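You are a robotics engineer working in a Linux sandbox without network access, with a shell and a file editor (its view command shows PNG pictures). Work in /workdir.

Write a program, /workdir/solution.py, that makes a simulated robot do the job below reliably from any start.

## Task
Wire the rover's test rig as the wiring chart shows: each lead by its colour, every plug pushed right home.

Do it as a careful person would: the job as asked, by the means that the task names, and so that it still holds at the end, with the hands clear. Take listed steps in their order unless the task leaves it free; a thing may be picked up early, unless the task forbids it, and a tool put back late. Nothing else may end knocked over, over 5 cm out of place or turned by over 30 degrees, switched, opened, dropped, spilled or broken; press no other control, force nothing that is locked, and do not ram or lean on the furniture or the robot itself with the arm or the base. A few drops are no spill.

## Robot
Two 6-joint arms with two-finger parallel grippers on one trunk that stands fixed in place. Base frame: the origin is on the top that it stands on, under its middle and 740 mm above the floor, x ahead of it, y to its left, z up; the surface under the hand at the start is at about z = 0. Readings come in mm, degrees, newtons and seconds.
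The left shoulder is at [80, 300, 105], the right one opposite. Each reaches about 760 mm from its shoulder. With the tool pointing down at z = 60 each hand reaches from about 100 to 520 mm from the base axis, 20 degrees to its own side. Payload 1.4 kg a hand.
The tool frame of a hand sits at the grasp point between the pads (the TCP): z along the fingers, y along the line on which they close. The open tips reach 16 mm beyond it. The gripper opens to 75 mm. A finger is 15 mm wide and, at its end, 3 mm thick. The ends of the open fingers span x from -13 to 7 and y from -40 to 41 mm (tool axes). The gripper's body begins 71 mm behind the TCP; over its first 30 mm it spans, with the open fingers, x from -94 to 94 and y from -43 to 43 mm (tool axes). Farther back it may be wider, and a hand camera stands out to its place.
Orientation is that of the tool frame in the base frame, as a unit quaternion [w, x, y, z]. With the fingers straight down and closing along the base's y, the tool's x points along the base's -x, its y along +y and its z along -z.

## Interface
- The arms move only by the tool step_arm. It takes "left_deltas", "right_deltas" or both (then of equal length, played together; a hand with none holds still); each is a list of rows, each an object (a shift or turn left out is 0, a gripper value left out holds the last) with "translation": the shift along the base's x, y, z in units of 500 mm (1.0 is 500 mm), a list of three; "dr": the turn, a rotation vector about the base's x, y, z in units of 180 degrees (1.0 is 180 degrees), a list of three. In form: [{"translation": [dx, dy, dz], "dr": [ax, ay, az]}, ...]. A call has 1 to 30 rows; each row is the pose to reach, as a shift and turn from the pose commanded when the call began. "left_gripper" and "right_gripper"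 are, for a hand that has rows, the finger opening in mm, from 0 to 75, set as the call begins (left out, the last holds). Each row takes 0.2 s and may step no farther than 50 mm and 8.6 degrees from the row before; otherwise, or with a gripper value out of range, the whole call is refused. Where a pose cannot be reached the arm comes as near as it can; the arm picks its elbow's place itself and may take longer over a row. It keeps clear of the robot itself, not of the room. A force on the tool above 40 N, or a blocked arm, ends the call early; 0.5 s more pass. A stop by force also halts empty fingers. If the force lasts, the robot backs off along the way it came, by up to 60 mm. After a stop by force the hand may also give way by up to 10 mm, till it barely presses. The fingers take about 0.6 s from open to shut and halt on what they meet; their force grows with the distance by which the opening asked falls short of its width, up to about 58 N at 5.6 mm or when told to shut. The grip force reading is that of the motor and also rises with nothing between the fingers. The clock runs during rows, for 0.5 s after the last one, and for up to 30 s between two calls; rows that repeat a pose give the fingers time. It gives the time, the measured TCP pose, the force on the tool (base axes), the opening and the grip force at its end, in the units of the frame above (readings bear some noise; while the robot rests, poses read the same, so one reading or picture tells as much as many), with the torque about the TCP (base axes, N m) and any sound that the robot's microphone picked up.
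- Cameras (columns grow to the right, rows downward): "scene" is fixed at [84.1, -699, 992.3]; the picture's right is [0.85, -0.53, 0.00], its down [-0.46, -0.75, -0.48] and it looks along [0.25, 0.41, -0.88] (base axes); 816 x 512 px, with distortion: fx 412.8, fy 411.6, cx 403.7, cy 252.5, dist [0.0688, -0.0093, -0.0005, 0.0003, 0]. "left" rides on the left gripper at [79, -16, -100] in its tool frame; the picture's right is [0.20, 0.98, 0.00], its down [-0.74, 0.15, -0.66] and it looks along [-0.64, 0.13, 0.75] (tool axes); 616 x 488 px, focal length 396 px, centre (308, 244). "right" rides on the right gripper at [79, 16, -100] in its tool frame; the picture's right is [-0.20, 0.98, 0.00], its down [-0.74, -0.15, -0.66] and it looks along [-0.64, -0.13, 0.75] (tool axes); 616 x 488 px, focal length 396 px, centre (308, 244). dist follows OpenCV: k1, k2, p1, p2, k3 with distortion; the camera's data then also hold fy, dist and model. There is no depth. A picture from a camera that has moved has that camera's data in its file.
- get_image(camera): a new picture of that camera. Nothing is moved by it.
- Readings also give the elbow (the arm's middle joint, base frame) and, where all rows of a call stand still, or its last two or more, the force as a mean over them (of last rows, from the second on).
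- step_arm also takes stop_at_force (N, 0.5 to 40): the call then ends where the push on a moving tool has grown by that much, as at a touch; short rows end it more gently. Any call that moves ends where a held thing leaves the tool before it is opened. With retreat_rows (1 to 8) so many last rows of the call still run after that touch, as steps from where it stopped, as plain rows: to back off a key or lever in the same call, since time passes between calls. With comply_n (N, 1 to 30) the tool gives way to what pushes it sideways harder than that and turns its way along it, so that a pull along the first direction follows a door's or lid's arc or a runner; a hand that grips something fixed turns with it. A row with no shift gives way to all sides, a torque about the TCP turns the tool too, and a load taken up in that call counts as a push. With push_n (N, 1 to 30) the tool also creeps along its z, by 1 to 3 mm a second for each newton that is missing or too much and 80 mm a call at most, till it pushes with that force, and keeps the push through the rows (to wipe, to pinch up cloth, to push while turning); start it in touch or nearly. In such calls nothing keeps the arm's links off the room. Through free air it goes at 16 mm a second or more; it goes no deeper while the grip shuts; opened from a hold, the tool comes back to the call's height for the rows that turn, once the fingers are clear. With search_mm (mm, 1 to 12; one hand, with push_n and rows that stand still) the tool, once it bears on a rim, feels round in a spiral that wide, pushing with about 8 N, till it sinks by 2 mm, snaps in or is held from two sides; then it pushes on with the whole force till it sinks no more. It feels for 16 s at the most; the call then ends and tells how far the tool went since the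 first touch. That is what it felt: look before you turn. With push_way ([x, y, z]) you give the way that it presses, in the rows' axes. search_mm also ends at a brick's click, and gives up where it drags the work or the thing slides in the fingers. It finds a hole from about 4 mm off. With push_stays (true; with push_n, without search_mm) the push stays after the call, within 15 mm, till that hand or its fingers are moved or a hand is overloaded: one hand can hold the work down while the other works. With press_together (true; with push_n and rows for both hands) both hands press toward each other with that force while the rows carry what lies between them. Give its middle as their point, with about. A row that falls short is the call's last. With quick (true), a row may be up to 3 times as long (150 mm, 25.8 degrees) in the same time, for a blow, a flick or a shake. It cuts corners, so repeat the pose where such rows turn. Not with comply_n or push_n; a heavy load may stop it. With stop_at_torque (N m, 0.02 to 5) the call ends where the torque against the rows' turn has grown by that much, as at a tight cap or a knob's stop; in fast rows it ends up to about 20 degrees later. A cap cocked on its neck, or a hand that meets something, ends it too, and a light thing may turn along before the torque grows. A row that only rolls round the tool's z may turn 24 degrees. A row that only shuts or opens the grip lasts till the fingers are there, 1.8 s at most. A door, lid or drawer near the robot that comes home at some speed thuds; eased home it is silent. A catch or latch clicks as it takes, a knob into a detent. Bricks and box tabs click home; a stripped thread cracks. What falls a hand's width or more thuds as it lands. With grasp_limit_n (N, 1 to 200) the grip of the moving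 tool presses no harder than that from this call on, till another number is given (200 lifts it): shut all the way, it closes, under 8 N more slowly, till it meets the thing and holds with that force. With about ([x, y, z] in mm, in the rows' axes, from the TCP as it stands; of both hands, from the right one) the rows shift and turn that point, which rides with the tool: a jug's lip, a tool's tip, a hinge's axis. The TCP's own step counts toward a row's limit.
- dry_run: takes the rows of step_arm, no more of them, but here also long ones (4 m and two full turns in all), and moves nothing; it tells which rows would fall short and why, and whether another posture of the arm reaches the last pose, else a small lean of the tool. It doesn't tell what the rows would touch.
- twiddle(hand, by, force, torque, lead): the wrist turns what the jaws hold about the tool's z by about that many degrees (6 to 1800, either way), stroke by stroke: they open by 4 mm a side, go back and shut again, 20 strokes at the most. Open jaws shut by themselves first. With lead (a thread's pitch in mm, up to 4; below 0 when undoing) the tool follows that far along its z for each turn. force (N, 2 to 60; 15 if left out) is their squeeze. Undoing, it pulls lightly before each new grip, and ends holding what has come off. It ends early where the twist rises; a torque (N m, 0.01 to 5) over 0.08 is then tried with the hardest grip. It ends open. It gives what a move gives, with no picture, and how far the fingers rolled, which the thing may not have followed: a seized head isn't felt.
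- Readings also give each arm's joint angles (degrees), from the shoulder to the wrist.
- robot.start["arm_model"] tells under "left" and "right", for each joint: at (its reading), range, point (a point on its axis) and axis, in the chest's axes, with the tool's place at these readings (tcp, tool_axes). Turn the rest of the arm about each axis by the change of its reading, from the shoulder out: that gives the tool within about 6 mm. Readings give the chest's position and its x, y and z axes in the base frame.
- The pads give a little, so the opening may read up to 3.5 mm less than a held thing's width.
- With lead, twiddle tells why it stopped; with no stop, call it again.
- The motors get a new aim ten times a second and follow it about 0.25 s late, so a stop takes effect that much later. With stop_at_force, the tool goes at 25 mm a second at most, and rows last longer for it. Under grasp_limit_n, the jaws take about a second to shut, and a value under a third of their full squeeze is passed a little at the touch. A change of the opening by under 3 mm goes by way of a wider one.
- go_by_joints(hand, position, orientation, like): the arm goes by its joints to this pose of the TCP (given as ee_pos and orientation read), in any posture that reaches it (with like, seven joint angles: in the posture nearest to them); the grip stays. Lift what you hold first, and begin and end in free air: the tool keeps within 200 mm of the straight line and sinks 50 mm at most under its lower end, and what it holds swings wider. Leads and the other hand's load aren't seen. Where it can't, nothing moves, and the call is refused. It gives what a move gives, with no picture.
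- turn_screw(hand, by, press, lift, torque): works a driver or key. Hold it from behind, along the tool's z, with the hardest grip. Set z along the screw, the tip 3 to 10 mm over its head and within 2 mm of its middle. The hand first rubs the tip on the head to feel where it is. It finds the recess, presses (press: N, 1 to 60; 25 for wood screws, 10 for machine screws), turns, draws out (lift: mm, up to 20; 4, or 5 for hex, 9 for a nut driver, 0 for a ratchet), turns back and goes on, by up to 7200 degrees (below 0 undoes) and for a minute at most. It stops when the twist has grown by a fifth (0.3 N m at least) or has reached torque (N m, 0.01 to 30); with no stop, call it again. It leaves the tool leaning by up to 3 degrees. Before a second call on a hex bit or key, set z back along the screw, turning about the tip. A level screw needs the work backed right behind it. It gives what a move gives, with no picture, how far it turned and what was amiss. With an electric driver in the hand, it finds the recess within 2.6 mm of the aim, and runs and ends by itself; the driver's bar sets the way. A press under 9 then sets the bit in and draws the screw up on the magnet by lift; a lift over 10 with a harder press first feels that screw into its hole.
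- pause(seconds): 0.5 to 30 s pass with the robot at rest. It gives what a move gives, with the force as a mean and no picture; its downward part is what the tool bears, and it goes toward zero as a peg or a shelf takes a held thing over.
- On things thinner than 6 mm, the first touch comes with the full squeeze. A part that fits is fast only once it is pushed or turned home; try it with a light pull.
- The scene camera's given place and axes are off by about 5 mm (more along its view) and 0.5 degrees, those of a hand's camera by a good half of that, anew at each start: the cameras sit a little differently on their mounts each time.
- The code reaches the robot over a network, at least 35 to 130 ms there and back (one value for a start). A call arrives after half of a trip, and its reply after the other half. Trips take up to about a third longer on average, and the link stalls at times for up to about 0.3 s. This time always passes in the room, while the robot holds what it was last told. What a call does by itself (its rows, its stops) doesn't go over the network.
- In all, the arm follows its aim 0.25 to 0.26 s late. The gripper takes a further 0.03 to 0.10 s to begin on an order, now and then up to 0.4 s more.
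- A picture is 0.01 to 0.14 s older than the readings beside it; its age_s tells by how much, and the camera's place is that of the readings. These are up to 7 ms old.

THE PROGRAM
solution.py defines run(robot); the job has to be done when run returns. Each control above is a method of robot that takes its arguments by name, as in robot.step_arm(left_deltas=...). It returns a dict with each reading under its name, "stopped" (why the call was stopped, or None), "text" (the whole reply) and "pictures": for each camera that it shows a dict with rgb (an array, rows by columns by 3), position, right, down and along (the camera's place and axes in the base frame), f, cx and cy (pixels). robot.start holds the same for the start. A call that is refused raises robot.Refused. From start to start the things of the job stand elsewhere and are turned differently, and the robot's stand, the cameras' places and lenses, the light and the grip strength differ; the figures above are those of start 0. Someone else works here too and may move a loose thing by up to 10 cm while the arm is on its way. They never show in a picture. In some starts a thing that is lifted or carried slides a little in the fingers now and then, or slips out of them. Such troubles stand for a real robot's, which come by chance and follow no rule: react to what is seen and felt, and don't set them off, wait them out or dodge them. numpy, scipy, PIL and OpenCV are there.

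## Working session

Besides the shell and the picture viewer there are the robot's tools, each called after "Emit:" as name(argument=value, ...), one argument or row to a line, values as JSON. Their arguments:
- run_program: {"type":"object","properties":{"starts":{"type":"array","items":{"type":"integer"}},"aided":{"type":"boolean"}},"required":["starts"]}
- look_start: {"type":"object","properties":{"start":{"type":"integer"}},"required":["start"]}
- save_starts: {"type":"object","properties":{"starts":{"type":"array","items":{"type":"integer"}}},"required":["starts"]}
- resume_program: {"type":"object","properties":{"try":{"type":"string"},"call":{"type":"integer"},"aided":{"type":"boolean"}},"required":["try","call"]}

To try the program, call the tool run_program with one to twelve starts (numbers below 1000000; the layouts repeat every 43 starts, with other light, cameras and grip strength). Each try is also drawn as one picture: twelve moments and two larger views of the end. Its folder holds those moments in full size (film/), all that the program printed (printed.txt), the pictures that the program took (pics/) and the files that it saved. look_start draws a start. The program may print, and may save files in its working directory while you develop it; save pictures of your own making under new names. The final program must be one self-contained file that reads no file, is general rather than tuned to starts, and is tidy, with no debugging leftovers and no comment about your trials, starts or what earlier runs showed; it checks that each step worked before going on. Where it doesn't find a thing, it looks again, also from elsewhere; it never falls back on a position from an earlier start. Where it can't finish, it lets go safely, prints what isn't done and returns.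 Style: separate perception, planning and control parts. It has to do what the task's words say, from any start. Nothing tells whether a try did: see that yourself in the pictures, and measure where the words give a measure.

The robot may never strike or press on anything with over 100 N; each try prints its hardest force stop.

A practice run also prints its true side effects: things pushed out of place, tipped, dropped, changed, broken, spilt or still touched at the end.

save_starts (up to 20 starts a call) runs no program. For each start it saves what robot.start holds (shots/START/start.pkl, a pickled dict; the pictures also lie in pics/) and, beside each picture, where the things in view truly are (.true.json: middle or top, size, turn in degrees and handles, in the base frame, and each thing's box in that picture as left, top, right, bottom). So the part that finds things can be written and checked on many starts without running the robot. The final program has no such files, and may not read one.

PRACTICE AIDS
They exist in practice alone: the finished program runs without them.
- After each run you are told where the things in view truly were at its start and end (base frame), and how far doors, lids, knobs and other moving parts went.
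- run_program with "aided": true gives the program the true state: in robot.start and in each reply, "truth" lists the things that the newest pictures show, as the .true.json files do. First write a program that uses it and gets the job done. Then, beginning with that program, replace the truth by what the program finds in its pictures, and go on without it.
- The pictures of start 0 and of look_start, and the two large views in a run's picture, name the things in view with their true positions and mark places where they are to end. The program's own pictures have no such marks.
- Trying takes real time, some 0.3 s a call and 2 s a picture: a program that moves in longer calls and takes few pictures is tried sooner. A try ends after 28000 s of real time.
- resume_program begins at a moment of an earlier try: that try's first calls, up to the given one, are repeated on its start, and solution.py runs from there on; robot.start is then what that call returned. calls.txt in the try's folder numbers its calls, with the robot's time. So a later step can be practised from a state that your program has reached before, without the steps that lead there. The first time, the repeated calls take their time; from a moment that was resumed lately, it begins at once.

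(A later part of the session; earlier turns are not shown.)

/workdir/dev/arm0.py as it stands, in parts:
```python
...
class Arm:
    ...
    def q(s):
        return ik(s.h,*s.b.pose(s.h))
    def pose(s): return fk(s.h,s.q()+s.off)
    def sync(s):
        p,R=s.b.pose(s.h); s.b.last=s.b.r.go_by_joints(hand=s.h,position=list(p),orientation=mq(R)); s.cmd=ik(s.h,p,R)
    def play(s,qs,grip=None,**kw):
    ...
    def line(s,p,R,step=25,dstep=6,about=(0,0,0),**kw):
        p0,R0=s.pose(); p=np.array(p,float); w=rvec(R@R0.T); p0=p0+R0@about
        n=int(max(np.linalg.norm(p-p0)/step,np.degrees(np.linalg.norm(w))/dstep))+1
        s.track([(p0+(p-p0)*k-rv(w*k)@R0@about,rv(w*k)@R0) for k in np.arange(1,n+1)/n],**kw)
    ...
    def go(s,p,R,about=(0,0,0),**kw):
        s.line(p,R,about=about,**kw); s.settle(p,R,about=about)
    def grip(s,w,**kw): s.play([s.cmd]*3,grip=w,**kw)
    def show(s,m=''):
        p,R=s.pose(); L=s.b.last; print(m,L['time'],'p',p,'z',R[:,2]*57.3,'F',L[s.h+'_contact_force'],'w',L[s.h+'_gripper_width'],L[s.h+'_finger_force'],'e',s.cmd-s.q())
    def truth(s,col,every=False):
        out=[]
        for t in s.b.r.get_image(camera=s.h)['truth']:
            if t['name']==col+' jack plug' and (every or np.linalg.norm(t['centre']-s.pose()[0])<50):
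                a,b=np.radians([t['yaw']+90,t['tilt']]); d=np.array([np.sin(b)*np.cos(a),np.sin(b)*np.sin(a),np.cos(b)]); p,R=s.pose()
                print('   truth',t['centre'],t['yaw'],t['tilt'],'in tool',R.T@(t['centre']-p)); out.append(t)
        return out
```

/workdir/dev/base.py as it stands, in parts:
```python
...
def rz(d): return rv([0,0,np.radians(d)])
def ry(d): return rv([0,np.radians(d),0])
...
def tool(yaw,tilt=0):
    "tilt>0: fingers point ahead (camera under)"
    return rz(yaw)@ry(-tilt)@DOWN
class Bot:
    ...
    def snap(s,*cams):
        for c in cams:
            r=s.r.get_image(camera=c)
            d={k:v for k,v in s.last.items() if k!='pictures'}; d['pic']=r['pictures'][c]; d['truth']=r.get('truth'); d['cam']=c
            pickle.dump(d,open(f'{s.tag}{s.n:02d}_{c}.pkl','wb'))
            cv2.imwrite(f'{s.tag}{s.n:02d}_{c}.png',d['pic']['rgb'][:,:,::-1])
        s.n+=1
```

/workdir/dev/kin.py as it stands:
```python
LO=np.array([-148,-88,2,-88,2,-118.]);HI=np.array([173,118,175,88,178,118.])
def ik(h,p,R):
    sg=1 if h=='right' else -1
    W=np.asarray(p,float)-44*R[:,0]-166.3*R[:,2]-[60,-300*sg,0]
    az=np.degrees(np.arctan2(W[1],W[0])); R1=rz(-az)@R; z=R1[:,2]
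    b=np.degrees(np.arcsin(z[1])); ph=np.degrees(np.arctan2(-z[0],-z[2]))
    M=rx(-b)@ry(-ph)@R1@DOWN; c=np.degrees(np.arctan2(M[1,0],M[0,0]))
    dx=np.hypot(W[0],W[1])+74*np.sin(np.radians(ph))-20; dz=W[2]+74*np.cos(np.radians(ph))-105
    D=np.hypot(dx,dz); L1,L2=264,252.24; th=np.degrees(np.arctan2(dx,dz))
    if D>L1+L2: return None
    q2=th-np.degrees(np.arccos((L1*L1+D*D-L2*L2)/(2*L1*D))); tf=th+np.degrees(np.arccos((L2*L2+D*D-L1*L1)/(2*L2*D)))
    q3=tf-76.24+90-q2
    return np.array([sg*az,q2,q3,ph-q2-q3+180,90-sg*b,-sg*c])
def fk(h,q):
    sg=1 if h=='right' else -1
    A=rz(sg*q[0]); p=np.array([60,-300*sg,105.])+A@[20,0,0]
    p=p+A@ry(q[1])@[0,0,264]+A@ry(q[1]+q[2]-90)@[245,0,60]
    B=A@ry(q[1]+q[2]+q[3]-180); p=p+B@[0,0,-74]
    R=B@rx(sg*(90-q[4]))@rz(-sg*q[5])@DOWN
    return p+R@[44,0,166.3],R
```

Emit:
run_program(
  starts=[28,8],
  aided=true,
)

```text
start 28: the program ran to its end; ended at 286 s after 182 calls; force stops 0; side effects: none; picture: runs/017_start28/film.png
truly, at the start (base frame, mm): yellow patch lead middle [271.0, 530.0, 3.0]; yellow jack plug middle [118.0, 529.0, 6.0], turned -89.0 degrees; yellow jack plug middle [424.0, 533.0, 6.0], turned -89.0 degrees; red patch lead middle [406.0, -106.0, 3.0]; red jack plug middle [254.0, -94.0, 6.0], turned -95.0 degrees; red jack plug middle [559.0, -119.0, 6.0], turned -95.0 degrees; white patch lead middle [464.0, 601.0, 3.0]; white jack plug middle [311.0, 585.0, 6.0], turned -84.0 degrees; white jack plug middle [616.0, 618.0, 6.0], turned -84.0 degrees; green patch lead middle [508.0, -257.0, 3.0]; green jack plug middle [363.0, -306.0, 6.0], turned -71.0 degrees; green jack plug middle [653.0, -206.0, 6.0], turned -71.0 degrees; blue patch lead middle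 [269.0, 694.0, 3.0]; blue jack plug middle [122.0, 652.0, 6.0], turned -74.0 degrees; blue jack plug middle [416.0, 738.0, 6.0], turned -74.0 degrees; test rig middle [327.0, 216.0, 22.0], turned -101.0 degrees
truly, at the end (base frame, mm): yellow patch lead middle [271.0, 530.0, 3.0]; yellow jack plug middle [118.0, 529.0, 6.0], turned -89.0 degrees; yellow jack plug middle [424.0, 533.0, 6.0], turned -89.0 degrees; red patch lead middle [406.0, -106.0, 3.0]; red jack plug middle [254.0, -94.0, 6.0], turned -95.0 degrees; red jack plug middle [559.0, -119.0, 6.0], turned -95.0 degrees; white patch lead middle [464.0, 601.0, 3.0]; white jack plug middle [311.0, 585.0, 6.0], turned -84.0 degrees; white jack plug middle [616.0, 618.0, 6.0], turned -84.0 degrees; green patch lead middle [508.0, -257.0, 3.0]; green jack plug middle [363.0, -306.0, 6.0], turned -71.0 degrees; green jack plug middle [653.0, -206.0, 6.0], turned -71.0 degrees; blue patch lead middle [269.0, 694.0, 3.0]; blue jack plug middle [122.0, 652.0, 6.0], turned -74.0 degrees; blue jack plug middle [416.0, 738.0, 6.0], turned -74.0 degrees; red t-shirt middle [132.0, -715.0, 26.0]

start 8: the program ran to its end; ended at 274 s after 182 calls; force stops 0; side effects: none; picture: runs/017_start8/film.png
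truly, at the start (base frame, mm): yellow patch lead middle [285.0, 669.0, 3.0]; yellow jack plug middle [134.0, 692.0, 6.0], turned -98.0 degrees; yellow jack plug middle [437.0, 648.0, 6.0], turned -98.0 degrees; red patch lead middle [266.0, -181.0, 3.0]; red jack plug middle [116.0, -153.0, 6.0], turned -101.0 degrees; red jack plug middle [417.0, -205.0, 6.0], turned -98.0 degrees; white patch lead middle [488.0, 515.0, 3.0]; white jack plug middle [336.0, 531.0, 6.0], turned -90.0 degrees; white jack plug middle [636.0, 479.0, 6.0], turned -105.0 degrees; green patch lead middle [348.0, -234.0, 3.0]; green jack plug middle [498.0, -205.0, 6.0], turned -76.0 degrees; blue patch lead middle [317.0, 562.0, 3.0]; blue jack plug middle [166.0, 541.0, 6.0], turned -82.0 degrees; blue jack plug middle [469.0, 584.0, 6.0], turned -82.0 degrees; test rig middle [301.0, 211.0, 22.0], turned -78.0 degrees
truly, at the end (base frame, mm): yellow patch lead middle [285.0, 669.0, 3.0]; yellow jack plug middle [134.0, 692.0, 6.0], turned -98.0 degrees; yellow jack plug middle [437.0, 648.0, 6.0], turned -98.0 degrees; red patch lead middle [266.0, -181.0, 3.0]; red jack plug middle [116.0, -153.0, 6.0], turned -101.0 degrees; red jack plug middle [417.0, -205.0, 6.0], turned -98.0 degrees; white patch lead middle [488.0, 515.0, 3.0]; white jack plug middle [336.0, 531.0, 6.0], turned -90.0 degrees; white jack plug middle [636.0, 479.0, 6.0], turned -105.0 degrees; green patch lead middle [348.0, -234.0, 3.0]; green jack plug middle [498.0, -205.0, 6.0], turned -76.0 degrees; blue patch lead middle [317.0, 562.0, 3.0]; blue jack plug middle [166.0, 541.0, 6.0], turned -82.0 degrees; blue jack plug middle [469.0, 584.0, 6.0], turned -82.0 degrees; test rig middle [301.0, 211.0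, 22.0], turned -78.0 degrees; red t-shirt middle [132.0, -715.0, 26.0]
```

```bash
cd /workdir && cat > dev/db.py <<'E'
import sys; sys.path.insert(0,'dev')
from base import *
exec(open('dev/kin.py').read())
np.set_printoptions(precision=2,suppress=True,linewidth=200)
def levers(h,q):
    sg=1 if h=='right' else -1
    A=rz(sg*q[0]); S=A@[20,0,0]; E=S+A@ry(q[1])@[0,0,264]; J=E+A@ry(q[1]+q[2]-90)@[245,0,60]
    B=A@ry(q[1]+q[2]+q[3]-180); W=J+B@[0,0,-74]; p,R=fk(h,q); G=W+R@[30,0,70]
    f=A[:,0]; ax5=B[:,0]
    t5=np.cross(G-W,[0,0,-1])@ax5
    return np.array([(E-S)@f,(J-E)@f,(G-J)@f,t5])/100
for run in sys.argv[1:]:
    L=np.load(run+'/log.npy')
    for sg,h in ((1,'right'),(-1,'left')):
        D=L[L[:,0]==sg]; e=D[:,1:7]-D[:,7:13]; mv=np.sign(D[:,7:13]-D[:,13:19]); lv=np.array([levers(h,q) for q in D[:,7:13]])
        print(run,h,len(D))
        for j in range(6):
            g={0:lv[:,0]*0,1:lv[:,0]*1+lv[:,1]*.7+lv[:,2]*.4,2:lv[:,1]+lv[:,2]*.6,3:lv[:,2],4:lv[:,3],5:lv[:,0]*0}[j]
            ok=np.abs(D[:,7+j]-D[:,13+j])>.5
            X=np.c_[np.ones(len(D)),g,mv[:,j],mv[:,j]*np.abs(g)]
            c=np.linalg.lstsq(X[ok],e[ok,j],rcond=None)[0]
            print('  j',j+1,ok.sum(),'bias,g,play,play|g|',c,'rms %.2f'%np.std(X[ok]@c-e[ok,j]),'g range',g.min().round(1),g.max().round(1))
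E
python3 dev/db.py runs/017_start28 runs/017_start8
```

```text
runs/017_start28 right 66
  j 1 66 bias,g,play,play|g| [-0.08  0.    0.49  0.  ] rms 0.32 g range -0.0 -0.0
  j 2 66 bias,g,play,play|g| [ 0.02 -0.06  0.24  0.25] rms 0.31 g range 0.3 2.5
  j 3 66 bias,g,play,play|g| [ 1.37 -0.58  1.79 -0.29] rms 0.42 g range 2.4 2.8
  j 4 66 bias,g,play,play|g| [-0.    0.13  0.93 -0.17] rms 0.35 g range -0.2 0.5
  j 5 66 bias,g,play,play|g| [0.   0.1  0.92 1.08] rms 0.20 g range -0.2 0.3
  j 6 66 bias,g,play,play|g| [-0.04  0.    0.87  0.  ] rms 0.32 g range -0.0 -0.0
runs/017_start28 left 66
  j 1 66 bias,g,play,play|g| [-0.09  0.    0.46  0.  ] rms 0.29 g range 0.0 0.0
  j 2 66 bias,g,play,play|g| [ 0.03 -0.03  0.14  0.32] rms 0.36 g range 0.5 3.0
  j 3 66 bias,g,play,play|g| [-0.01 -0.06  0.7   0.07] rms 0.51 g range 2.4 3.1
  j 4 66 bias,g,play,play|g| [-0.09  0.31  0.76  0.39] rms 0.40 g range -0.2 0.9
  j 5 66 bias,g,play,play|g| [-0.05 -0.12  1.03  0.47] rms 0.22 g range -0.2 0.3
  j 6 66 bias,g,play,play|g| [-0.05  0.    1.02  0.  ] rms 0.32 g range 0.0 0.0
runs/017_start8 right 66
  j 1 66 bias,g,play,play|g| [0.04 0.   0.38 0.  ] rms 0.14 g range -0.0 -0.0
  j 2 66 bias,g,play,play|g| [ 0.   -0.04  0.12  0.27] rms 0.22 g range 0.3 2.5
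  j 3 66 bias,g,play,play|g| [ 0.12 -0.09  0.72  0.09] rms 0.23 g range 2.4 2.8
  j 4 66 bias,g,play,play|g| [-0.01  0.13  0.78  0.4 ] rms 0.18 g range -0.2 0.6
  j 5 66 bias,g,play,play|g| [0.02 0.32 0.97 0.63] rms 0.19 g range -0.2 0.3
  j 6 66 bias,g,play,play|g| [0.08 0.   0.71 0.  ] rms 0.19 g range -0.0 -0.0
runs/017_start8 left 66
  j 1 66 bias,g,play,play|g| [-0.01  0.    0.43  0.  ] rms 0.18 g range 0.0 0.0
  j 2 66 bias,g,play,play|g| [-0.03 -0.05  0.29  0.25] rms 0.22 g range 0.5 3.0
  j 3 66 bias,g,play,play|g| [ 0.01 -0.02  0.84  0.03] rms 0.24 g range 2.4 3.1
  j 4 66 bias,g,play,play|g| [-0.09  0.11  0.84  0.23] rms 0.18 g range -0.2 0.9
  j 5 66 bias,g,play,play|g| [-0.03  0.19  0.98  0.76] rms 0.16 g range -0.2 0.3
  j 6 66 bias,g,play,play|g| [-0.    0.    0.73  0.  ] rms 0.18 g range 0.0 0.0
```

```bash
cd /workdir && tail -36 runs/012_start12/calls.txt | tr '\n' ';'; cat > dev/e12.py <<'E'
def run(robot):
    b=Bot(robot); A=Arm(b,'right',[1,.15,-1.33,1.78,.54,-2.9]); A.sync()
    C=np.array([279,-187.5,0]); Rr=rz(-96)
    def at(u,v,z): return C+Rr@[u,v,z]
    al=np.radians(14); tip=np.array([-7,0,18.])+25*np.array([np.sin(al),0,np.cos(al)])
    for du,dv in ((0,0),(3,0),(0,3),(-3,-2),(2,-4)):
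        A.go(at(-36+du,dv,46),tool(-6,14),about=tip); print('== offset',du,dv); A.truth('red')
        t0=b.last['time']
        b.last=robot.step_arm(right_deltas=[{}]*3,push_n=16,search_mm=6,push_way=[0,0,-1])
        print([l for l in b.last['text'].split('\n') if not l.startswith(('left','right_','chest','time'))],b.last['time']-t0); A.show('after'); A.truth('red'); b.snap('right')
        A.sync(); p0,R0=fk('right',A.cmd)
        for k in range(1,9):
            A.play([ik('right',p0+[0,0,5*k],R0)]); A.show('  pull')
            if A.pose()[0][2]>84: break
        A.truth('red')
E
cat dev/base.py dev/kin.py dev/arm0.py dev/e12.py > solution.py
```

```text
83 63.5 s get_image;84 64.4 s go_by_joints;85 65.6 s step_arm;86 65.8 s get_image;87 67.0 s step_arm;88 70.9 s step_arm;89 72.5 s step_arm;90 73.4 s step_arm;91 74.3 s step_arm;92 75.2 s step_arm;93 76.0 s step_arm;94 76.1 s get_image;95 76.3 s get_image;96 76.5 s get_image;97 77.5 s step_arm;98 78.4 s step_arm;99 79.2 s step_arm;100 80.1 s step_arm;101 80.9 s step_arm;102 81.1 s get_image;103 81.4 s get_image;104 82.3 s step_arm;105 82.5 s get_image;106 83.3 s step_arm;107 83.5 s get_image;108 83.7 s get_image;109 84.6 s step_arm;110 84.7 s get_image;111 85.6 s step_arm;112 85.7 s get_image;113 85.9 s get_image;114 86.8 s step_arm;115 87.0 s get_image;116 87.8 s step_arm;117 88.0 s get_image;118 88.1 s get_image;
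```

Emit:
resume_program(
  try="012_start12",
  call=101,
  aided=true,
)

```text
start 12: the program ran to its end; ended at 209 s after 74 calls; force stops 0; side effects: rig red lead a is still touched; rig red lead is still touched; picture: runs/018_start12/film.png
truly, at the start (base frame, mm): yellow patch lead middle [338.0, 108.0, 3.0]; yellow jack plug middle [184.0, 108.0, 6.0], turned -90.0 degrees; yellow jack plug middle [490.0, 112.0, 6.0], turned -88.0 degrees; red patch lead middle [331.0, -541.0, 3.0]; red jack plug middle [186.0, -589.0, 6.0], turned -72.0 degrees; red jack plug middle [477.0, -494.0, 6.0], turned -72.0 degrees; white patch lead middle [457.0, 88.0, 3.0]; white jack plug middle [314.0, 36.0, 6.0], turned -70.0 degrees; white jack plug middle [601.0, 142.0, 6.0], turned -70.0 degrees; green patch lead middle [478.0, -595.0, 3.0]; green jack plug middle [328.0, -564.0, 6.0], turned -96.0 degrees; green jack plug middle [625.0, -636.0, 6.0], turned -106.0 degrees; blue patch lead middle [301.0, 290.0, 3.0]; blue jack plug middle [151.0, 260.0, 6.0], turned -78.0 degrees; blue jack plug middle [451.0, 322.0, 6.0], turned -78.0 degrees; test rig middle [339.0, -196.0, 22.0], turned -96.0 degrees
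truly, at the end (base frame, mm): yellow patch lead middle [338.0, 108.0, 3.0]; yellow jack plug middle [184.0, 108.0, 6.0], turned -90.0 degrees; yellow jack plug middle [490.0, 112.0, 6.0], turned -88.0 degrees; red patch lead middle [316.0, -239.0, 82.0]; red jack plug middle [281.0, -155.0, 71.0], turned -88.0 degrees; red jack plug middle [316.0, -372.0, 19.0], turned -178.0 degrees; white patch lead middle [457.0, 88.0, 3.0]; white jack plug middle [314.0, 36.0, 6.0], turned -70.0 degrees; white jack plug middle [601.0, 142.0, 6.0], turned -70.0 degrees; green patch lead middle [478.0, -595.0, 3.0]; green jack plug middle [328.0, -564.0, 6.0], turned -96.0 degrees; green jack plug middle [625.0, -636.0, 6.0], turned -106.0 degrees; blue patch lead middle [301.0, 290.0, 3.0]; blue jack plug middle [151.0, 260.0, 6.0], turned -78.0 degrees; blue jack plug middle [451.0, 322.0, 6.0], turned -78.0 degrees; test rig middle [336.0, -197.0, 22.0], turned -95.0 degrees
 272.9 -153.1   86.9] z [ 15.5   1.4 -55.1] F [-1.6, -1.9, -4.3] w 11.0 56.7 e [ 0.1 -0.5 -1.3  1.1  0.1 -0.1]
   truth [286.0, -155.0, 71.0] -87.0 3 in tool [-8.5 -1.6 18.9]
   settle 3 [ 1.  -1.  -0.3]
== offset -3 -2
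   truth [284.0, -150.0, 70.0] -88.0 2 in tool [-8.8 -0.2 19.2]
["right joints allow a turn about the tool's z of: [70.0, -170.0]", 'the right tool went since the first touch: [-0.1, -1.3, -0.5]'] 18.80000000000001
after 185.5 p [ 276.8 -144.4   79.4] z [ 17.6   2.8 -54.5] F [3.2, -0.6, 9.6] w 11.0 57.3 e [ 0.7  2.4 -6.7  6.6  0.7  0.9]
   truth [291.0, -146.0, 65.0] -87.0 5 in tool [-9.3 -1.5 18. ]
  pull 187.5 p [ 277.1 -144.2   80. ] z [ 17.7   2.9 -54.4] F [-0.2, -0.4, -2.2] w 11.0 57.6 e [ 0.  -0.1 -0.9  1.2  0.  -0.1]
  pull 188.3 p [ 274.7 -145.8   81.9] z [ 17.2   2.5 -54.6] F [-1.0, -1.5, -3.6] w 11.0 57.2 e [-0.  -0.3 -1.4  1.1  0.  -0. ]
  pull 189.2 p [ 273.5 -146.5   86.2] z [ 16.8   2.2 -54.7] F [-0.2, -1.7, -4.3] w 11.0 57.0 e [-0.1 -0.4 -1.4  0.7 -0.1 -0.1]
   truth [287.0, -148.0, 70.0] -87.0 4 in tool [-8.3 -1.4 19.4]
   settle 3 [ 0.3 -0.1 -1.2]
== offset 2 -4
   truth [281.0, -153.0, 70.0] -88.0 2 in tool [-9.1  0.6 18.3]
["right joints allow a turn about the tool's z of: [70.0, -170.0]", 'the right tool went since the first touch: [2.6, -0.6, -13.5]', 'heard: snap', 'stopped in row 3 (right hand): it sank and bears again, or is held from two sides; the commanded pose is now the measured one'] 8.900000000000006
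after 202.5 p [ 270.7 -152.3   66.7] z [ 15.    0.  -55.3] F [1.2, -0.4, 0.5] w 11.0 56.7 e [ 0.4 -0.7 -6.   7.3  0.1  0.4]
   truth [284.0, -153.0, 51.0] -88.0 2 in tool [-8.8  0.2 18.6]
  pull 204.5 p [ 270.5 -152.2   67. ] z [ 15.    0.  -55.3] F [-1.7, -0.2, -3.6] w 11.0 56.5 e [-0.  -0.2 -0.9  1.1  0.   0.1]
  pull 205.4 p [ 270.4 -152.2   67.2] z [ 15.   -0.1 -55.3] F [-3.1, -2.4, -8.5] w 11.0 57.2 e [-0.1 -0.5 -1.8  2.2 -0.1 -0. ]
  pull 206.2 p [ 269.5 -153.    67.9] z [ 14.7  -0.2 -55.4] F [-4.1, -2.9, -11.4] w 11.0 56.9 e [ 0.  -0.8 -2.5  2.8  0.   0.1]
  pull 207.1 p [ 267.  -154.2   71.1] z [ 14.1  -0.7 -55.5] F [-3.9, -2.6, -13.1] w 11.0 56.9 e [-0.2 -1.  -2.7  2.4 -0.1  0. ]
    heard: pop
  pull 207.9 p [ 268.6 -153.7   82.5] z [ 14.1  -0.7 -55.5] F [0.7, 0.2, -4.8] w 11.0 57.5 e [-0.  -1.  -1.1  0.9 -0.1  0. ]
  pull 208.8 p [ 268.8 -153.6   87.8] z [ 14.1  -0.7 -55.5] F [-1.2, -0.6, -4.4] w 11.0 57.1 e [-0.  -1.  -1.   0.9 -0.1  0.1]
   truth [281.0, -155.0, 71.0] -88.0 2 in tool [-7.7 -0.5 19.3]
```

```bash
cd /workdir && cut -c1-330 runs/018_start12/printed.txt
```

```text
   settle 3 [-0.4  0.1  1.6]
== offset 0 0
   truth [285.0, -153.0, 72.0] -88.0 2 in tool [-9.5 -1.2 19.3]
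["right joints allow a turn about the tool's z of: [70.0, -170.0]", 'the right tool went since the first touch: [-0.2, -1.4, -0.3]'] 18.19999999999999
after 104.1 p [ 265.4 -156.2   80.5] z [ 14.7   1.2 -55.4] F [4.2, 1.0, 10.3] w 11.0 57.0 e [ 1.7  2.5 -4.1  4.2  1.4  2.2]
   truth [279.0, -157.0, 65.0] -88.0 3 in tool [-9.3 -0.2 18.4]
  pull 106.3 p [ 265.7 -156.1   81.2] z [ 14.7   1.3 -55.4] F [-1.7, -2.0, -2.4] w 11.0 57.2 e [ 0.1 -0.2 -0.9  1.1  0.1 -0.1]
  pull 107.2 p [ 264.2 -157.    83.8] z [ 14.4   1.  -55.5] F [-2.2, -1.7, -3.6] w 11.0 56.6 e [ 0.  -0.3 -1.2  1.1  0.  -0.2]
  pull 108.0 p [ 264.1 -157.6   87.4] z [ 14.2   0.9 -55.5] F [-1.0, -1.0, -3.5] w 11.0 57.2 e [ 0.2 -0.5 -1.4  1.2  0.1 -0.1]
   truth [277.0, -159.0, 71.0] -88.0 3 in tool [-8.6 -0.7 19.1]
   settle 3 [ 0.4 -0.8 -0.9]
== offset 3 0
   truth [285.0, -156.0, 70.0] -88.0 2 in tool [-9.2 -0.3 18.6]
["right joints allow a turn about the tool's z of: [80.0, -170.0]", 'the right tool went since the first touch: [-0.2, -1.5, -0.4]'] 18.60000000000001
after 131.3 p [ 272.3 -154.6   79.7] z [ 15.9   3.  -55. ] F [3.9, 0.2, 10.4] w 11.0 57.3 e [ 1.6  2.7 -6.3  6.7  2.4  1.8]
   truth [286.0, -155.0, 64.0] -87.0 4 in tool [-8.9 -0.5 18.8]
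  pull 133.5 p [ 272.3 -154.2   80.3] z [ 15.9   3.1 -55. ] F [-1.7, -1.4, -3.1] w 11.0 56.7 e [-0.  -0.2 -0.9  1.1  0.1 -0.1]
  pull 134.3 p [ 271.4 -155.    83.2] z [ 15.5   2.8 -55.1] F [-2.1, -2.0, -5.2] w 11.0 57.1 e [ 0.  -0.5 -1.   1.   0.1  0. ]
  pull 135.2 p [ 271.5 -154.6   87.9] z [ 15.5   2.8 -55.1] F [-1.4, -1.5, -3.7] w 11.0 56.9 e [-0.  -0.6 -1.   1.1  0.1 -0.1]
   truth [285.0, -156.0, 72.0] -87.0 4 in tool [-8.8 -1.5 18.9]
   settle 3 [-0.4 -1.4 -2.4]
== offset 0 3
   truth [287.0, -154.0, 68.0] -88.0 2 in tool [-8.6 -0.4 19. ]
["right joints allow a turn about the tool's z of: [70.0, -170.0]", 'the right tool went since the first touch: [-0.2, -1.4, -0.5]'] 18.599999999999994
after 158.4 p [ 274.7 -151.7   79.9] z [ 16.2   1.8 -54.9] F [5.4, 0.1, 9.7] w 11.0 56.8 e [ 0.5  2.4 -5.8  6.1  0.6  0.9]
   truth [289.0, -153.0, 65.0] -87.0 3 in tool [-9.7 -1.  18.3]
  pull 160.5 p [ 275.  -152.1   80.6] z [ 16.2   1.9 -54.9] F [-1.6, -1.0, -2.6] w 11.0 56.9 e [ 0.2 -0.1 -0.9  1.1  0.1 -0.1]
  pull 161.3 p [ 274.2 -152.2   83.9] z [ 16.    1.7 -55. ] F [-1.2, -2.1, -4.3] w 11.0 57.4 e [ 0.1 -0.3 -1.1  1.1  0.1 -0. ]
  pull 162.2 p [ 272.9 -153.1   86.9] z [ 15.5   1.4 -55.1] F [-1.6, -1.9, -4.3] w 11.0 56.7 e [ 0.1 -0.5 -1.3  1.1  0.1 -0.1]
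   truth [286.0, -155.0, 71.0] -87.0 3 in tool [-8.5 -1.6 18.9]
   settle 3 [ 1.  -1.  -0.3]
== offset -3 -2
   truth [284.0, -150.0, 70.0] -88.0 2 in tool [-8.8 -0.2 19.2]
["right joints allow a turn about the tool's z of: [70.0, -170.0]", 'the right tool went since the first touch: [-0.1, -1.3, -0.5]'] 18.80000000000001
after 185.5 p [ 276.8 -144.4   79.4] z [ 17.6   2.8 -54.5] F [3.2, -0.6, 9.6] w 11.0 57.3 e [ 0.7  2.4 -6.7  6.6  0.7  0.9]
   truth [291.0, -146.0, 65.0] -87.0 5 in tool [-9.3 -1.5 18. ]
  pull 187.5 p [ 277.1 -144.2   80. ] z [ 17.7   2.9 -54.4] F [-0.2, -0.4, -2.2] w 11.0 57.6 e [ 0.  -0.1 -0.9  1.2  0.  -0.1]
  pull 188.3 p [ 274.7 -145.8   81.9] z [ 17.2   2.5 -54.6] F [-1.0, -1.5, -3.6] w 11.0 57.2 e [-0.  -0.3 -1.4  1.1  0.  -0. ]
  pull 189.2 p [ 273.5 -146.5   86.2] z [ 16.8   2.2 -54.7] F [-0.2, -1.7, -4.3] w 11.0 57.0 e [-0.1 -0.4 -1.4  0.7 -0.1 -0.1]
   truth [287.0, -148.0, 70.0] -87.0 4 in tool [-8.3 -1.4 19.4]
   settle 3 [ 0.3 -0.1 -1.2]
== offset 2 -4
   truth [281.0, -153.0, 70.0] -88.0 2 in tool [-9.1  0.6 18.3]
["right joints allow a turn about the tool's z of: [70.0, -170.0]", 'the right tool went since the first touch: [2.6, -0.6, -13.5]', 'heard: snap', 'stopped in row 3 (right hand): it sank and bears again, or is held from two sides; the commanded pose is now the measured one'] 8.900000000000006
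after 202.5 p [ 270.7 -152.3   66.7] z [ 15.    0.  -55.3] F [1.2, -0.4, 0.5] w 11.0 56.7 e [ 0.4 -0.7 -6.   7.3  0.1  0.4]
   truth [284.0, -153.0, 51.0] -88.0 2 in tool [-8.8  0.2 18.6]
  pull 204.5 p [ 270.5 -152.2   67. ] z [ 15.    0.  -55.3] F [-1.7, -0.2, -3.6] w 11.0 56.5 e [-0.  -0.2 -0.9  1.1  0.   0.1]
  pull 205.4 p [ 270.4 -152.2   67.2] z [ 15.   -0.1 -55.3] F [-3.1, -2.4, -8.5] w 11.0 57.2 e [-0.1 -0.5 -1.8  2.2 -0.1 -0. ]
  pull 206.2 p [ 269.5 -153.    67.9] z [ 14.7  -0.2 -55.4] F [-4.1, -2.9, -11.4] w 11.0 56.9 e [ 0.  -0.8 -2.5  2.8  0.   0.1]
  pull 207.1 p [ 267.  -154.2   71.1] z [ 14.1  -0.7 -55.5] F [-3.9, -2.6, -13.1] w 11.0 56.9 e [-0.2 -1.  -2.7  2.4 -0.1  0. ]
    heard: pop
  pull 207.9 p [ 268.6 -153.7   82.5] z [ 14.1  -0.7 -55.5] F [0.7, 0.2, -4.8] w 11.0 57.5 e [-0.  -1.  -1.1  0.9 -0.1  0. ]
  pull 208.8 p [ 268.8 -153.6   87.8] z [ 14.1  -0.7 -55.5] F [-1.2, -0.6, -4.4] w 11.0 57.1 e [-0.  -1.  -1.   0.9 -0.1  0.1]
   truth [281.0, -155.0, 71.0] -88.0 2 in tool [-7.7 -0.5 19.3]
```

```bash
cd /workdir && cat > dev/e10.py <<'E'
def run(robot):
    b=Bot(robot); A=Arm(b,'right',[1,.15,-1.33,1.78,.54,-2.9]); A.sync()
    g=np.array([-1,0,11.]); yaw=-25; f=rz(yaw)[:,0]; P=np.array([340,-470,0.])
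    A.line([300,-520,100],tool(0,0),about=g)
    A.go(P+[0,0,55],tool(yaw,48),about=g); A.truth('red')
    p0,R0=fk('right',A.cmd); p0=p0+R0@g
    for i in range(16):
        p0=p0-[0,0,4]; A.play([ik('right',p0-R0@g,R0)]); A.show('down'); t=A.truth('red')
        if t[0]['centre'][2]<=25: break
    for i in range(3):
        p0=p0-[0,0,4]; A.play([ik('right',p0-R0@g,R0)]); A.show('press');A.truth('red')
    A.grip(0,grasp_limit_n=2.5); A.show('light'); A.truth('red'); b.snap('right')
    for k in range(1,11):
        A.play([ik('right',p0-f*4*k-R0@g,R0)]); A.show(f'k {k}'); A.truth('red')
        if k%3==0: b.snap('right')
E
cat dev/base.py dev/kin.py dev/arm0.py dev/e10.py > solution.py
```

```text
(no output)
```

Emit:
resume_program(
  try="012_start12",
  call=25,
  aided=true,
)

```text
start 12: the program ran to its end; ended at 58 s after 64 calls; force stops 0; side effects: rig red lead a is still touched; picture: runs/019_start12/film.png
truly, at the start (base frame, mm): yellow patch lead middle [338.0, 108.0, 3.0]; yellow jack plug middle [184.0, 108.0, 6.0], turned -90.0 degrees; yellow jack plug middle [490.0, 112.0, 6.0], turned -88.0 degrees; red patch lead middle [331.0, -541.0, 3.0]; red jack plug middle [186.0, -589.0, 6.0], turned -72.0 degrees; red jack plug middle [477.0, -494.0, 6.0], turned -72.0 degrees; white patch lead middle [457.0, 88.0, 3.0]; white jack plug middle [314.0, 36.0, 6.0], turned -70.0 degrees; white jack plug middle [601.0, 142.0, 6.0], turned -70.0 degrees; green patch lead middle [478.0, -595.0, 3.0]; green jack plug middle [328.0, -564.0, 6.0], turned -96.0 degrees; green jack plug middle [625.0, -636.0, 6.0], turned -106.0 degrees; blue patch lead middle [301.0, 290.0, 3.0]; blue jack plug middle [151.0, 260.0,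 6.0], turned -78.0 degrees; blue jack plug middle [451.0, 322.0, 6.0], turned -78.0 degrees; test rig middle [339.0, -196.0, 22.0], turned -96.0 degrees
truly, at the end (base frame, mm): yellow patch lead middle [338.0, 108.0, 3.0]; yellow jack plug middle [184.0, 108.0, 6.0], turned -90.0 degrees; yellow jack plug middle [490.0, 112.0, 6.0], turned -88.0 degrees; red patch lead middle [417.0, -515.0, 48.0]; red jack plug middle [323.0, -468.0, 24.0], turned -107.0 degrees; red jack plug middle [525.0, -473.0, 6.0], turned -31.0 degrees; white patch lead middle [457.0, 88.0, 3.0]; white jack plug middle [314.0, 36.0, 6.0], turned -70.0 degrees; white jack plug middle [601.0, 142.0, 6.0], turned -70.0 degrees; green patch lead middle [478.0, -595.0, 3.0]; green jack plug middle [328.0, -564.0, 6.0], turned -96.0 degrees; green jack plug middle [625.0, -636.0, 6.0], turned -106.0 degrees; blue patch lead middle [301.0, 290.0, 3.0]; blue jack plug middle [151.0, 260.0, 6.0], turned -78.0 degrees; blue jack plug middle [451.0, 322.0, 6.0], turned -78.0 degrees; test rig middle [339.0, -196.0, 22.0], turned -96.0 degrees
0.7]
   truth [347.0, -478.0, 24.0] -106.0 14 in tool [ 4.1 -1.5  9.9]
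press 44.5 p [ 346.1 -476.5   33. ] z [ 41.3 -19.6 -34.6] F [-1.4, 1.9, 6.8] w 12.1 12.1 e [-0.1  1.2  1.1 -0.3 -0.5  0.7]
   truth [351.0, -481.0, 24.0] -106.0 12 in tool [ 3.4 -1.9 10.5]
press 45.5 p [ 349.  -477.9   32.4] z [ 41.6 -19.8 -34. ] F [-1.3, 0.3, 7.2] w 12.2 12.3 e [-0.2  1.3  1.4 -0.1 -0.6  0.7]
   truth [353.0, -482.0, 24.0] -106.0 15 in tool [ 3.6 -1.9  9.3]
light 47.1 p [ 349.9 -478.8   32.3] z [ 41.8 -19.9 -33.8] F [-0.4, 1.4, 6.5] w 12.0 6.4 e [-0.1  1.1  1.3  0.6 -0.6  0.7]
   truth [354.0, -483.0, 24.0] -106.0 16 in tool [ 3.5 -1.9  9.4]
k 1 48.3 p [ 349.9 -478.9   32.2] z [ 42.  -20.  -33.5] F [4.7, -2.1, 3.5] w 12.0 6.7 e [-0.2  0.1  1.8  1.5 -0.6  0.5]
   truth [354.0, -483.0, 24.0] -106.0 17 in tool [ 3.5 -1.9  9.2]
k 2 49.4 p [ 348.3 -477.9   31.6] z [ 42.2 -20.2 -33.1] F [5.5, -2.9, 0.5] w 12.0 6.8 e [-0.5 -0.5  1.6  2.7 -0.8  0.4]
   truth [353.0, -482.0, 24.0] -106.0 17 in tool [ 2.7 -1.6  9.3]
k 3 50.4 p [ 344.9 -476.1   31.8] z [ 42.2 -20.3 -33. ] F [6.2, -1.8, 0.6] w 12.0 7.1 e [-0.5 -0.5  1.5  3.  -0.9  0.2]
   truth [349.0, -480.0, 24.0] -106.0 16 in tool [ 3.3 -1.6  8.9]
k 4 51.7 p [ 341.7 -474.8   31.9] z [ 42.3 -20.3 -32.9] F [6.2, -1.5, 0.3] w 12.0 6.6 e [-0.5 -0.7  1.5  3.2 -0.9  0.2]
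   truth [346.0, -478.0, 24.0] -106.0 16 in tool [ 3.5 -1.   8.8]
k 5 52.7 p [ 337.6 -472.9   31.8] z [ 42.4 -20.1 -32.9] F [6.2, -1.4, 0.4] w 12.0 6.7 e [-0.4 -0.6  1.4  3.3 -0.5  0.2]
   truth [342.0, -476.0, 24.0] -107.0 16 in tool [ 3.3 -0.9  8.9]
k 6 53.7 p [ 332.9 -470.4   32. ] z [ 42.3 -20.1 -33.1] F [7.2, -2.3, 0.1] w 12.0 6.7 e [-0.4 -0.2  1.4  2.7 -0.6 -0.1]
   truth [337.0, -474.0, 24.0] -107.0 16 in tool [ 3.5 -1.4  8.9]
k 7 54.9 p [ 329.4 -468.9   32. ] z [ 42.2 -20.1 -33.1] F [6.2, -2.4, 0.7] w 12.0 6.5 e [-0.4 -0.4  1.4  2.8 -0.6 -0.2]
   truth [334.0, -472.0, 24.0] -107.0 16 in tool [ 3.4 -0.8  9.1]
k 8 55.9 p [ 326.1 -467.9   31.8] z [ 42.3 -20.1 -33. ] F [7.4, -1.6, -0.1] w 12.0 6.6 e [-0.3 -0.6  1.4  3.2 -0.5 -0.2]
   truth [330.0, -471.0, 24.0] -107.0 16 in tool [ 3.6 -1.1  8.5]
k 9 57.0 p [ 322.2 -466.3   31.9] z [ 42.3 -20.2 -33. ] F [7.1, -1.6, 0.1] w 12.0 6.5 e [-0.4 -0.6  1.4  3.1 -0.6 -0.4]
   truth [327.0, -469.0, 24.0] -107.0 16 in tool [ 3.3 -0.3  9.1]
k 10 58.2 p [ 318.9 -464.3   32. ] z [ 42.2 -20.3 -33. ] F [6.4, -1.9, -0.5] w 12.0 6.3 e [-0.6 -0.6  1.4  3.2 -0.9 -0.7]
   truth [323.0, -468.0, 24.0] -107.0 16 in tool [ 3.5 -1.6  8.9]
```

```bash
cd /workdir && cat runs/019_start12/printed.txt | head -24
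```

```text
   settle 3 [ 1.1 -0.6  3.2]
   truth [338.0, -471.0, 55.0] -106.0 17 in tool [ 3.2 -1.6 11.2]
down 31.3 p [ 333.3 -467.2   65.7] z [ 38.9 -18.1 -38. ] F [-0.1, 0.8, -0.9] w 12.1 11.6 e [-0.3 -0.3 -0.2 -2.  -0.8  0.7]
   truth [338.0, -472.0, 55.0] -106.0 17 in tool [ 3.8 -2.4 11.7]
down 32.3 p [ 337.4 -470.1   69.6] z [ 39.7 -18.7 -36.9] F [1.9, -0.5, 1.8] w 12.1 11.5 e [-0.3  0.2  0.5 -1.7 -0.8  0.7]
   truth [343.0, -475.0, 60.0] -106.0 15 in tool [ 2.8 -2.1 11.7]
down 33.4 p [ 339.3 -471.4   70.5] z [ 40.2 -18.9 -36.1] F [0.4, 1.0, 4.8] w 12.1 11.9 e [-0.2  0.7  0.8 -1.6 -0.6  0.7]
   truth [344.0, -476.0, 61.0] -106.0 14 in tool [ 3.4 -2.2 10.8]
down 34.4 p [ 339.1 -471.3   66. ] z [ 40.2 -18.9 -36.2] F [0.7, 0.4, 4.5] w 12.1 11.6 e [-0.2  0.8  0.7 -1.5 -0.7  0.6]
   truth [344.0, -476.0, 57.0] -106.0 14 in tool [ 3.  -2.1 10.7]
down 35.4 p [ 339.7 -471.8   63.2] z [ 40.2 -18.9 -36.2] F [0.4, 0.6, 4.0] w 12.1 12.1 e [-0.2  0.8  1.  -1.8 -0.7  0.7]
   truth [344.0, -476.0, 54.0] -106.0 14 in tool [ 3.5 -2.  10.2]
down 36.4 p [ 339.  -471.4   58.6] z [ 40.2 -18.9 -36.2] F [1.2, 0.2, 3.3] w 12.1 11.4 e [-0.2  1.   0.7 -1.8 -0.7  0.7]
   truth [344.0, -476.0, 49.0] -106.0 15 in tool [ 3.4 -2.  11.1]
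down 37.4 p [ 339.2 -471.7   53.6] z [ 40.1 -18.9 -36.3] F [0.6, 1.2, 3.6] w 12.1 12.0 e [-0.2  0.8  0.8 -1.7 -0.7  0.7]
   truth [344.0, -476.0, 44.0] -106.0 15 in tool [ 3.5 -1.8 10.8]
down 38.4 p [ 339.5 -472.2   50. ] z [ 40.2 -18.9 -36.2] F [0.0, 2.2, 3.3] w 12.1 12.0 e [-0.1  0.8  0.7 -1.6 -0.6  0.7]
   truth [345.0, -476.0, 41.0] -106.0 14 in tool [ 2.9 -1.  10.8]
down 39.4 p [ 339.9 -472.2   45.4] z [ 40.1 -19.  -36.2] F [0.1, 1.4, 3.3] w 12.1 12.1 e [-0.2  0.7  0.8 -1.6 -0.9  0.7]
   truth [345.0, -477.0, 36.0] -106.0 15 in tool [ 3.1 -2.1 11.1]
down 40.4 p [ 340.4 -472.8   41.4] z [ 40.2 -19.  -36.1] F [1.8, -0.1, 3.9] w 12.1 11.3 e [-0.2  0.6  0.8 -1.4 -0.8  0.7]
   truth [345.0, -477.0, 32.0] -106.0 15 in tool [ 3.6 -1.8 10.6]
down 41.4 p [ 340.4 -472.6   37.9] z [ 40.2 -19.  -36.1] F [1.3, 0.4, 4.1] w 12.1 11.6 e [-0.2  0.8  0.8 -1.6 -0.8  0.7]
   truth [345.0, -477.0, 28.0] -106.0 14 in tool [ 3.9 -2.  10.9]
```

```bash
cd /workdir && cat > dev/x0.py <<'E'
PLAY=np.array([.45,.9,.95,1.0,.9,.75])
class X:
    def __init__(s,robot,sync=True):
        s.b=Bot(robot); s.A=Arm(s.b,'right',[1,.15,-1.33,1.78,.54,-2.9]); s.A.sync()
        s.C=np.array([279,-187.5,0]); s.yaw=-6; s.Rr=rz(-96)
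    def at(s,u,v,z): return s.C+s.Rr@[u,v,z]
    def uv(s,p): return s.Rr.T@(np.array(p)-s.C)
    def plugs(s,col):
        out=[]
        T=s.b.r.get_image(camera='scene')['truth']+s.b.r.get_image(camera='right')['truth']
        for t in T:
            if t['name']==col+' jack plug' and not any(np.linalg.norm(t['centre']-o[0])<3 for o in out):
                a,b=np.radians([t['yaw']+90,t['tilt']]); d=np.array([np.sin(b)*np.cos(a),np.sin(b)*np.sin(a),np.cos(b)])
                out.append((np.array(t['centre']),-d))
        return out
    def held(s,col,m=''):
        p,R=s.A.pose(); o=None
        for t in s.b.r.get_image(camera='right')['truth']:
            if t['name']==col+' jack plug' and np.linalg.norm(t['centre']-p)<45:
                a,b=np.radians([t['yaw']+90,t['tilt']]); d=-np.array([np.sin(b)*np.cos(a),np.sin(b)*np.sin(a),np.cos(b)]); c=np.array(t['centre'])
                dt=R.T@d; o=(R.T@(c-p),np.degrees(np.arctan2(dt[0],dt[2])),c,d)
                print('   held',m,'c',o[0],'alpha %.0f'%o[1],'tip uvz',s.uv(c+25*d),'tilt',t['tilt'],'F',s.b.last['right_contact_force'],'w',s.b.last['right_gripper_width'],s.b.last['right_finger_force'],'e',s.A.cmd-s.A.q())
        return o
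    def grasp(s,col,c,d,sign,tilt,back=4):
        A=s.A; yaw=np.degrees(np.arctan2(d[1],d[0]))+(180 if sign>0 else 0); yaw=(yaw+180)%360-180
        R=tool(yaw,tilt); g=np.array([-2,0,10.]); t=c-d*back
        A.line(A.pose()[0]*[1,1,0]+[0,0,max(110,A.pose()[0][2])],A.pose()[1],grip=24)
        A.line(t+[0,0,90],R,about=g); A.go(t+[0,0,25],R,about=g); s.b.snap('right')
        for z in (15,9,5,1,-3): A.line(t+[0,0,z],R,about=g)
        A.show('down'); A.grip(0,grasp_limit_n=12); A.grip(0); s.held(col,'shut')
        A.line(t+[0,0,60],R,about=g); return s.held(col,'up')
    def swivel(s,col,u,light=1,n=10):
        A=s.A; R=tool(s.yaw,0); g=np.array([0,0,16.])
        A.line(s.at(u,-85,60),R,about=g); c,al,_,_=s.held(col,'over')
        tip=c+25*np.array([np.sin(np.radians(al)),0,np.cos(np.radians(al))])
        A.go(s.at(u,-47,9),R,about=tip); c,al,_,_=s.held(col,'at wall'); s.b.snap('right')
        A.grip(0,grasp_limit_n=light); s.held(col,'light')
        pin=c-3*np.array([np.sin(np.radians(al)),0,np.cos(np.radians(al))])
        for k,th in enumerate(np.linspace(-al,-12,n)):
            t=np.radians(th)
            A.line(s.at(u,-43-28*np.sin(t)+5,8+28*np.cos(t)),R,about=pin); s.held(col,'th %.0f'%th)
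        s.b.snap('right')
        A.grip(0,grasp_limit_n=200); A.line(s.at(u,-60,90),R,about=pin); s.b.snap('right')
        return s.held(col,'done')
E
cat > dev/e13.py <<'E'
def run(robot):
    x=X(robot); P=x.plugs('red'); print(P)
    c,d=np.array([477,-494,6.]),rz(18)[:,0]
    x.grasp('red',c,d,-1,30)
    x.A.line(x.at(260,20,90),tool(20,10)); x.swivel('red',140); x.b.snap('scene'); print(x.plugs('red'))
E
cat dev/base.py dev/kin.py dev/arm0.py dev/x0.py dev/e13.py > solution.py
```

```text
(no output)
```

Emit:
run_program(
  starts=[12],
  aided=true,
)

```text
start 12: the program ran to its end; ended at 47 s after 63 calls; force stops 0; side effects: rig red lead b is still touched; picture: runs/020_start12/film.png
truly, at the start (base frame, mm): yellow patch lead middle [338.0, 108.0, 3.0]; yellow jack plug middle [184.0, 108.0, 6.0], turned -90.0 degrees; yellow jack plug middle [490.0, 112.0, 6.0], turned -88.0 degrees; red patch lead middle [331.0, -541.0, 3.0]; red jack plug middle [186.0, -589.0, 6.0], turned -72.0 degrees; red jack plug middle [477.0, -494.0, 6.0], turned -72.0 degrees; white patch lead middle [457.0, 88.0, 3.0]; white jack plug middle [314.0, 36.0, 6.0], turned -70.0 degrees; white jack plug middle [601.0, 142.0, 6.0], turned -70.0 degrees; green patch lead middle [478.0, -595.0, 3.0]; green jack plug middle [328.0, -564.0, 6.0], turned -96.0 degrees; green jack plug middle [625.0, -636.0, 6.0], turned -106.0 degrees; blue patch lead middle [301.0, 290.0, 3.0]; blue jack plug middle [151.0, 260.0, 6.0], turned -78.0 degrees; blue jack plug middle [451.0, 322.0, 6.0], turned -78.0 degrees; test rig middle [339.0, -196.0, 22.0], turned -96.0 degrees
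truly, at the end (base frame, mm): yellow patch lead middle [338.0, 108.0, 3.0]; yellow jack plug middle [184.0, 108.0, 6.0], turned -90.0 degrees; yellow jack plug middle [490.0, 112.0, 6.0], turned -88.0 degrees; red patch lead middle [120.0, -399.0, 40.0]; red jack plug middle [113.0, -540.0, 6.0], turned 5.0 degrees; red jack plug middle [198.0, -320.0, 91.0], turned -96.0 degrees; white patch lead middle [457.0, 88.0, 3.0]; white jack plug middle [314.0, 36.0, 6.0], turned -70.0 degrees; white jack plug middle [601.0, 142.0, 6.0], turned -70.0 degrees; green patch lead middle [478.0, -595.0, 3.0]; green jack plug middle [328.0, -564.0, 6.0], turned -96.0 degrees; green jack plug middle [625.0, -636.0, 6.0], turned -106.0 degrees; blue patch lead middle [301.0, 290.0, 3.0]; blue jack plug middle [151.0, 260.0, 6.0], turned -78.0 degrees; blue jack plug middle [451.0, 322.0, 6.0], turned -78.0 degrees; test rig middle [339.0, -196.0, 22.0], turned -96.0 degrees
1.0 e [ 0.4 -1.2 -1.8  2.6  0.8 -0.9]
!! None ["right hand out of reach, approached as far as the arm can: row 6 (row 6: the arm would meet the robot's body; short by 17.0 mm and 3.0 degrees)"]
   held over c [-6.  -1.  21.4] alpha 65 tip uvz [171.5 -74.5  45.3] tilt 62 F [0.1, -0.8, -0.3] w 11.8 11.7 e [ 0.  -0.1  0.   0.1 -0.  -0.6]
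!! None ["right hand out of reach, approached as far as the arm can: row 1 (row 1: the arm would meet the robot's body; short by 13.0 mm and 2.0 degrees)"]
   settle 3 [13.1  1.2 -0.8]
   held at wall c [-10.6   0.3  18. ] alpha 89 tip uvz [135.9 -30.8  21.3] tilt 86 F [5.3, 0.8, 8.0] w 12.0 12.0 e [-0.6 -0.3  0.8 -5.1 -1.9 -0.5]
   held light c [-5.8 -0.5 18. ] alpha 96 tip uvz [134.6 -18.9  21.6] tilt 89 F [4.0, 0.1, 1.1] w 12.1 5.8 e [-0.3 -0.1  0.6 -1.3 -0.8 -0.5]
   held th -89 c [-8.6  0.5 15.6] alpha 95 tip uvz [135.6 -18.8  22. ] tilt 90 F [0.3, 1.9, 15.0] w 12.2 4.4 e [-0.6  2.8  2.6  2.8  2.2  0.6]
   held th -81 c [-8.8  0.6 15.7] alpha 95 tip uvz [135.6 -18.8  22. ] tilt 90 F [2.4, 2.3, 11.5] w 12.1 4.3 e [-0.6  1.9  2.3  3.5  2.2 -0.9]
   held th -72 c [-8.9  0.6 16. ] alpha 95 tip uvz [135.6 -18.8  22. ] tilt 90 F [2.7, 2.5, 8.2] w 12.1 4.7 e [-0.6  1.4  1.9  4.5  2.2 -0.9]
   held th -64 c [-6.1  0.6 15.9] alpha 91 tip uvz [139.1 -42.6  22. ] tilt 90 F [5.5, 2.2, 1.7] w 12.3 5.6 e [-0.4 -0.9  1.   1.7  1.1 -0.8]
   held th -55 c [-7.   0.7 15.9] alpha 89 tip uvz [139.6 -47.5  24.6] tilt 89 F [0.6, 1.4, -4.7] w 12.2 5.1 e [-0.4 -1.  -1.2  1.1  1.  -0.6]
   held th -46 c [-6.8  0.5 15.5] alpha 89 tip uvz [139.9 -50.5  29.6] tilt 89 F [0.4, 0.7, -4.9] w 12.2 4.4 e [-0.3 -0.9 -1.   0.8  1.   0.9]
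   held th -38 c [-6.7 -0.6 15.2] alpha 89 tip uvz [140.4 -54.5  32.6] tilt 89 F [4.7, -2.1, 1.6] w 12.2 4.6 e [ 0.2 -0.3  0.5  1.   0.7  0.5]
   held th -29 c [-7.  -0.6 16.1] alpha 89 tip uvz [141.7 -57.4  33.6] tilt 89 F [1.0, 1.4, -4.5] w 12.2 4.6 e [-0.1 -0.8 -1.1  0.9 -0.7 -0.3]
   held th -21 c [-6.9 -0.3 16.2] alpha 89 tip uvz [141.  -60.5  35.6] tilt 89 F [4.8, -2.2, 0.0] w 12.2 4.3 e [ 0.5 -0.8  0.9  0.9  0.9  0.9]
   held th -12 c [-7.8 -0.8 16.2] alpha 89 tip uvz [141.  -64.4  35.6] tilt 89 F [4.8, -3.2, 0.4] w 12.2 4.5 e [ 0.4 -1.   0.7  1.   0.7  0.6]
   held done c [-4.5  0.1 15.9] alpha 90 tip uvz [140.1 -90.7  90.6] tilt 89 F [-0.8, 2.0, -3.8] w 11.0 56.9 e [-0.3 -0.6 -1.2  2.  -0.6 -0.4]
[(array([ 113., -540.,    6.]), array([ 0.1, -1. , -0. ])), (array([ 198., -320.,   91.]), array([-1. ,  0.1, -0. ]))]
```

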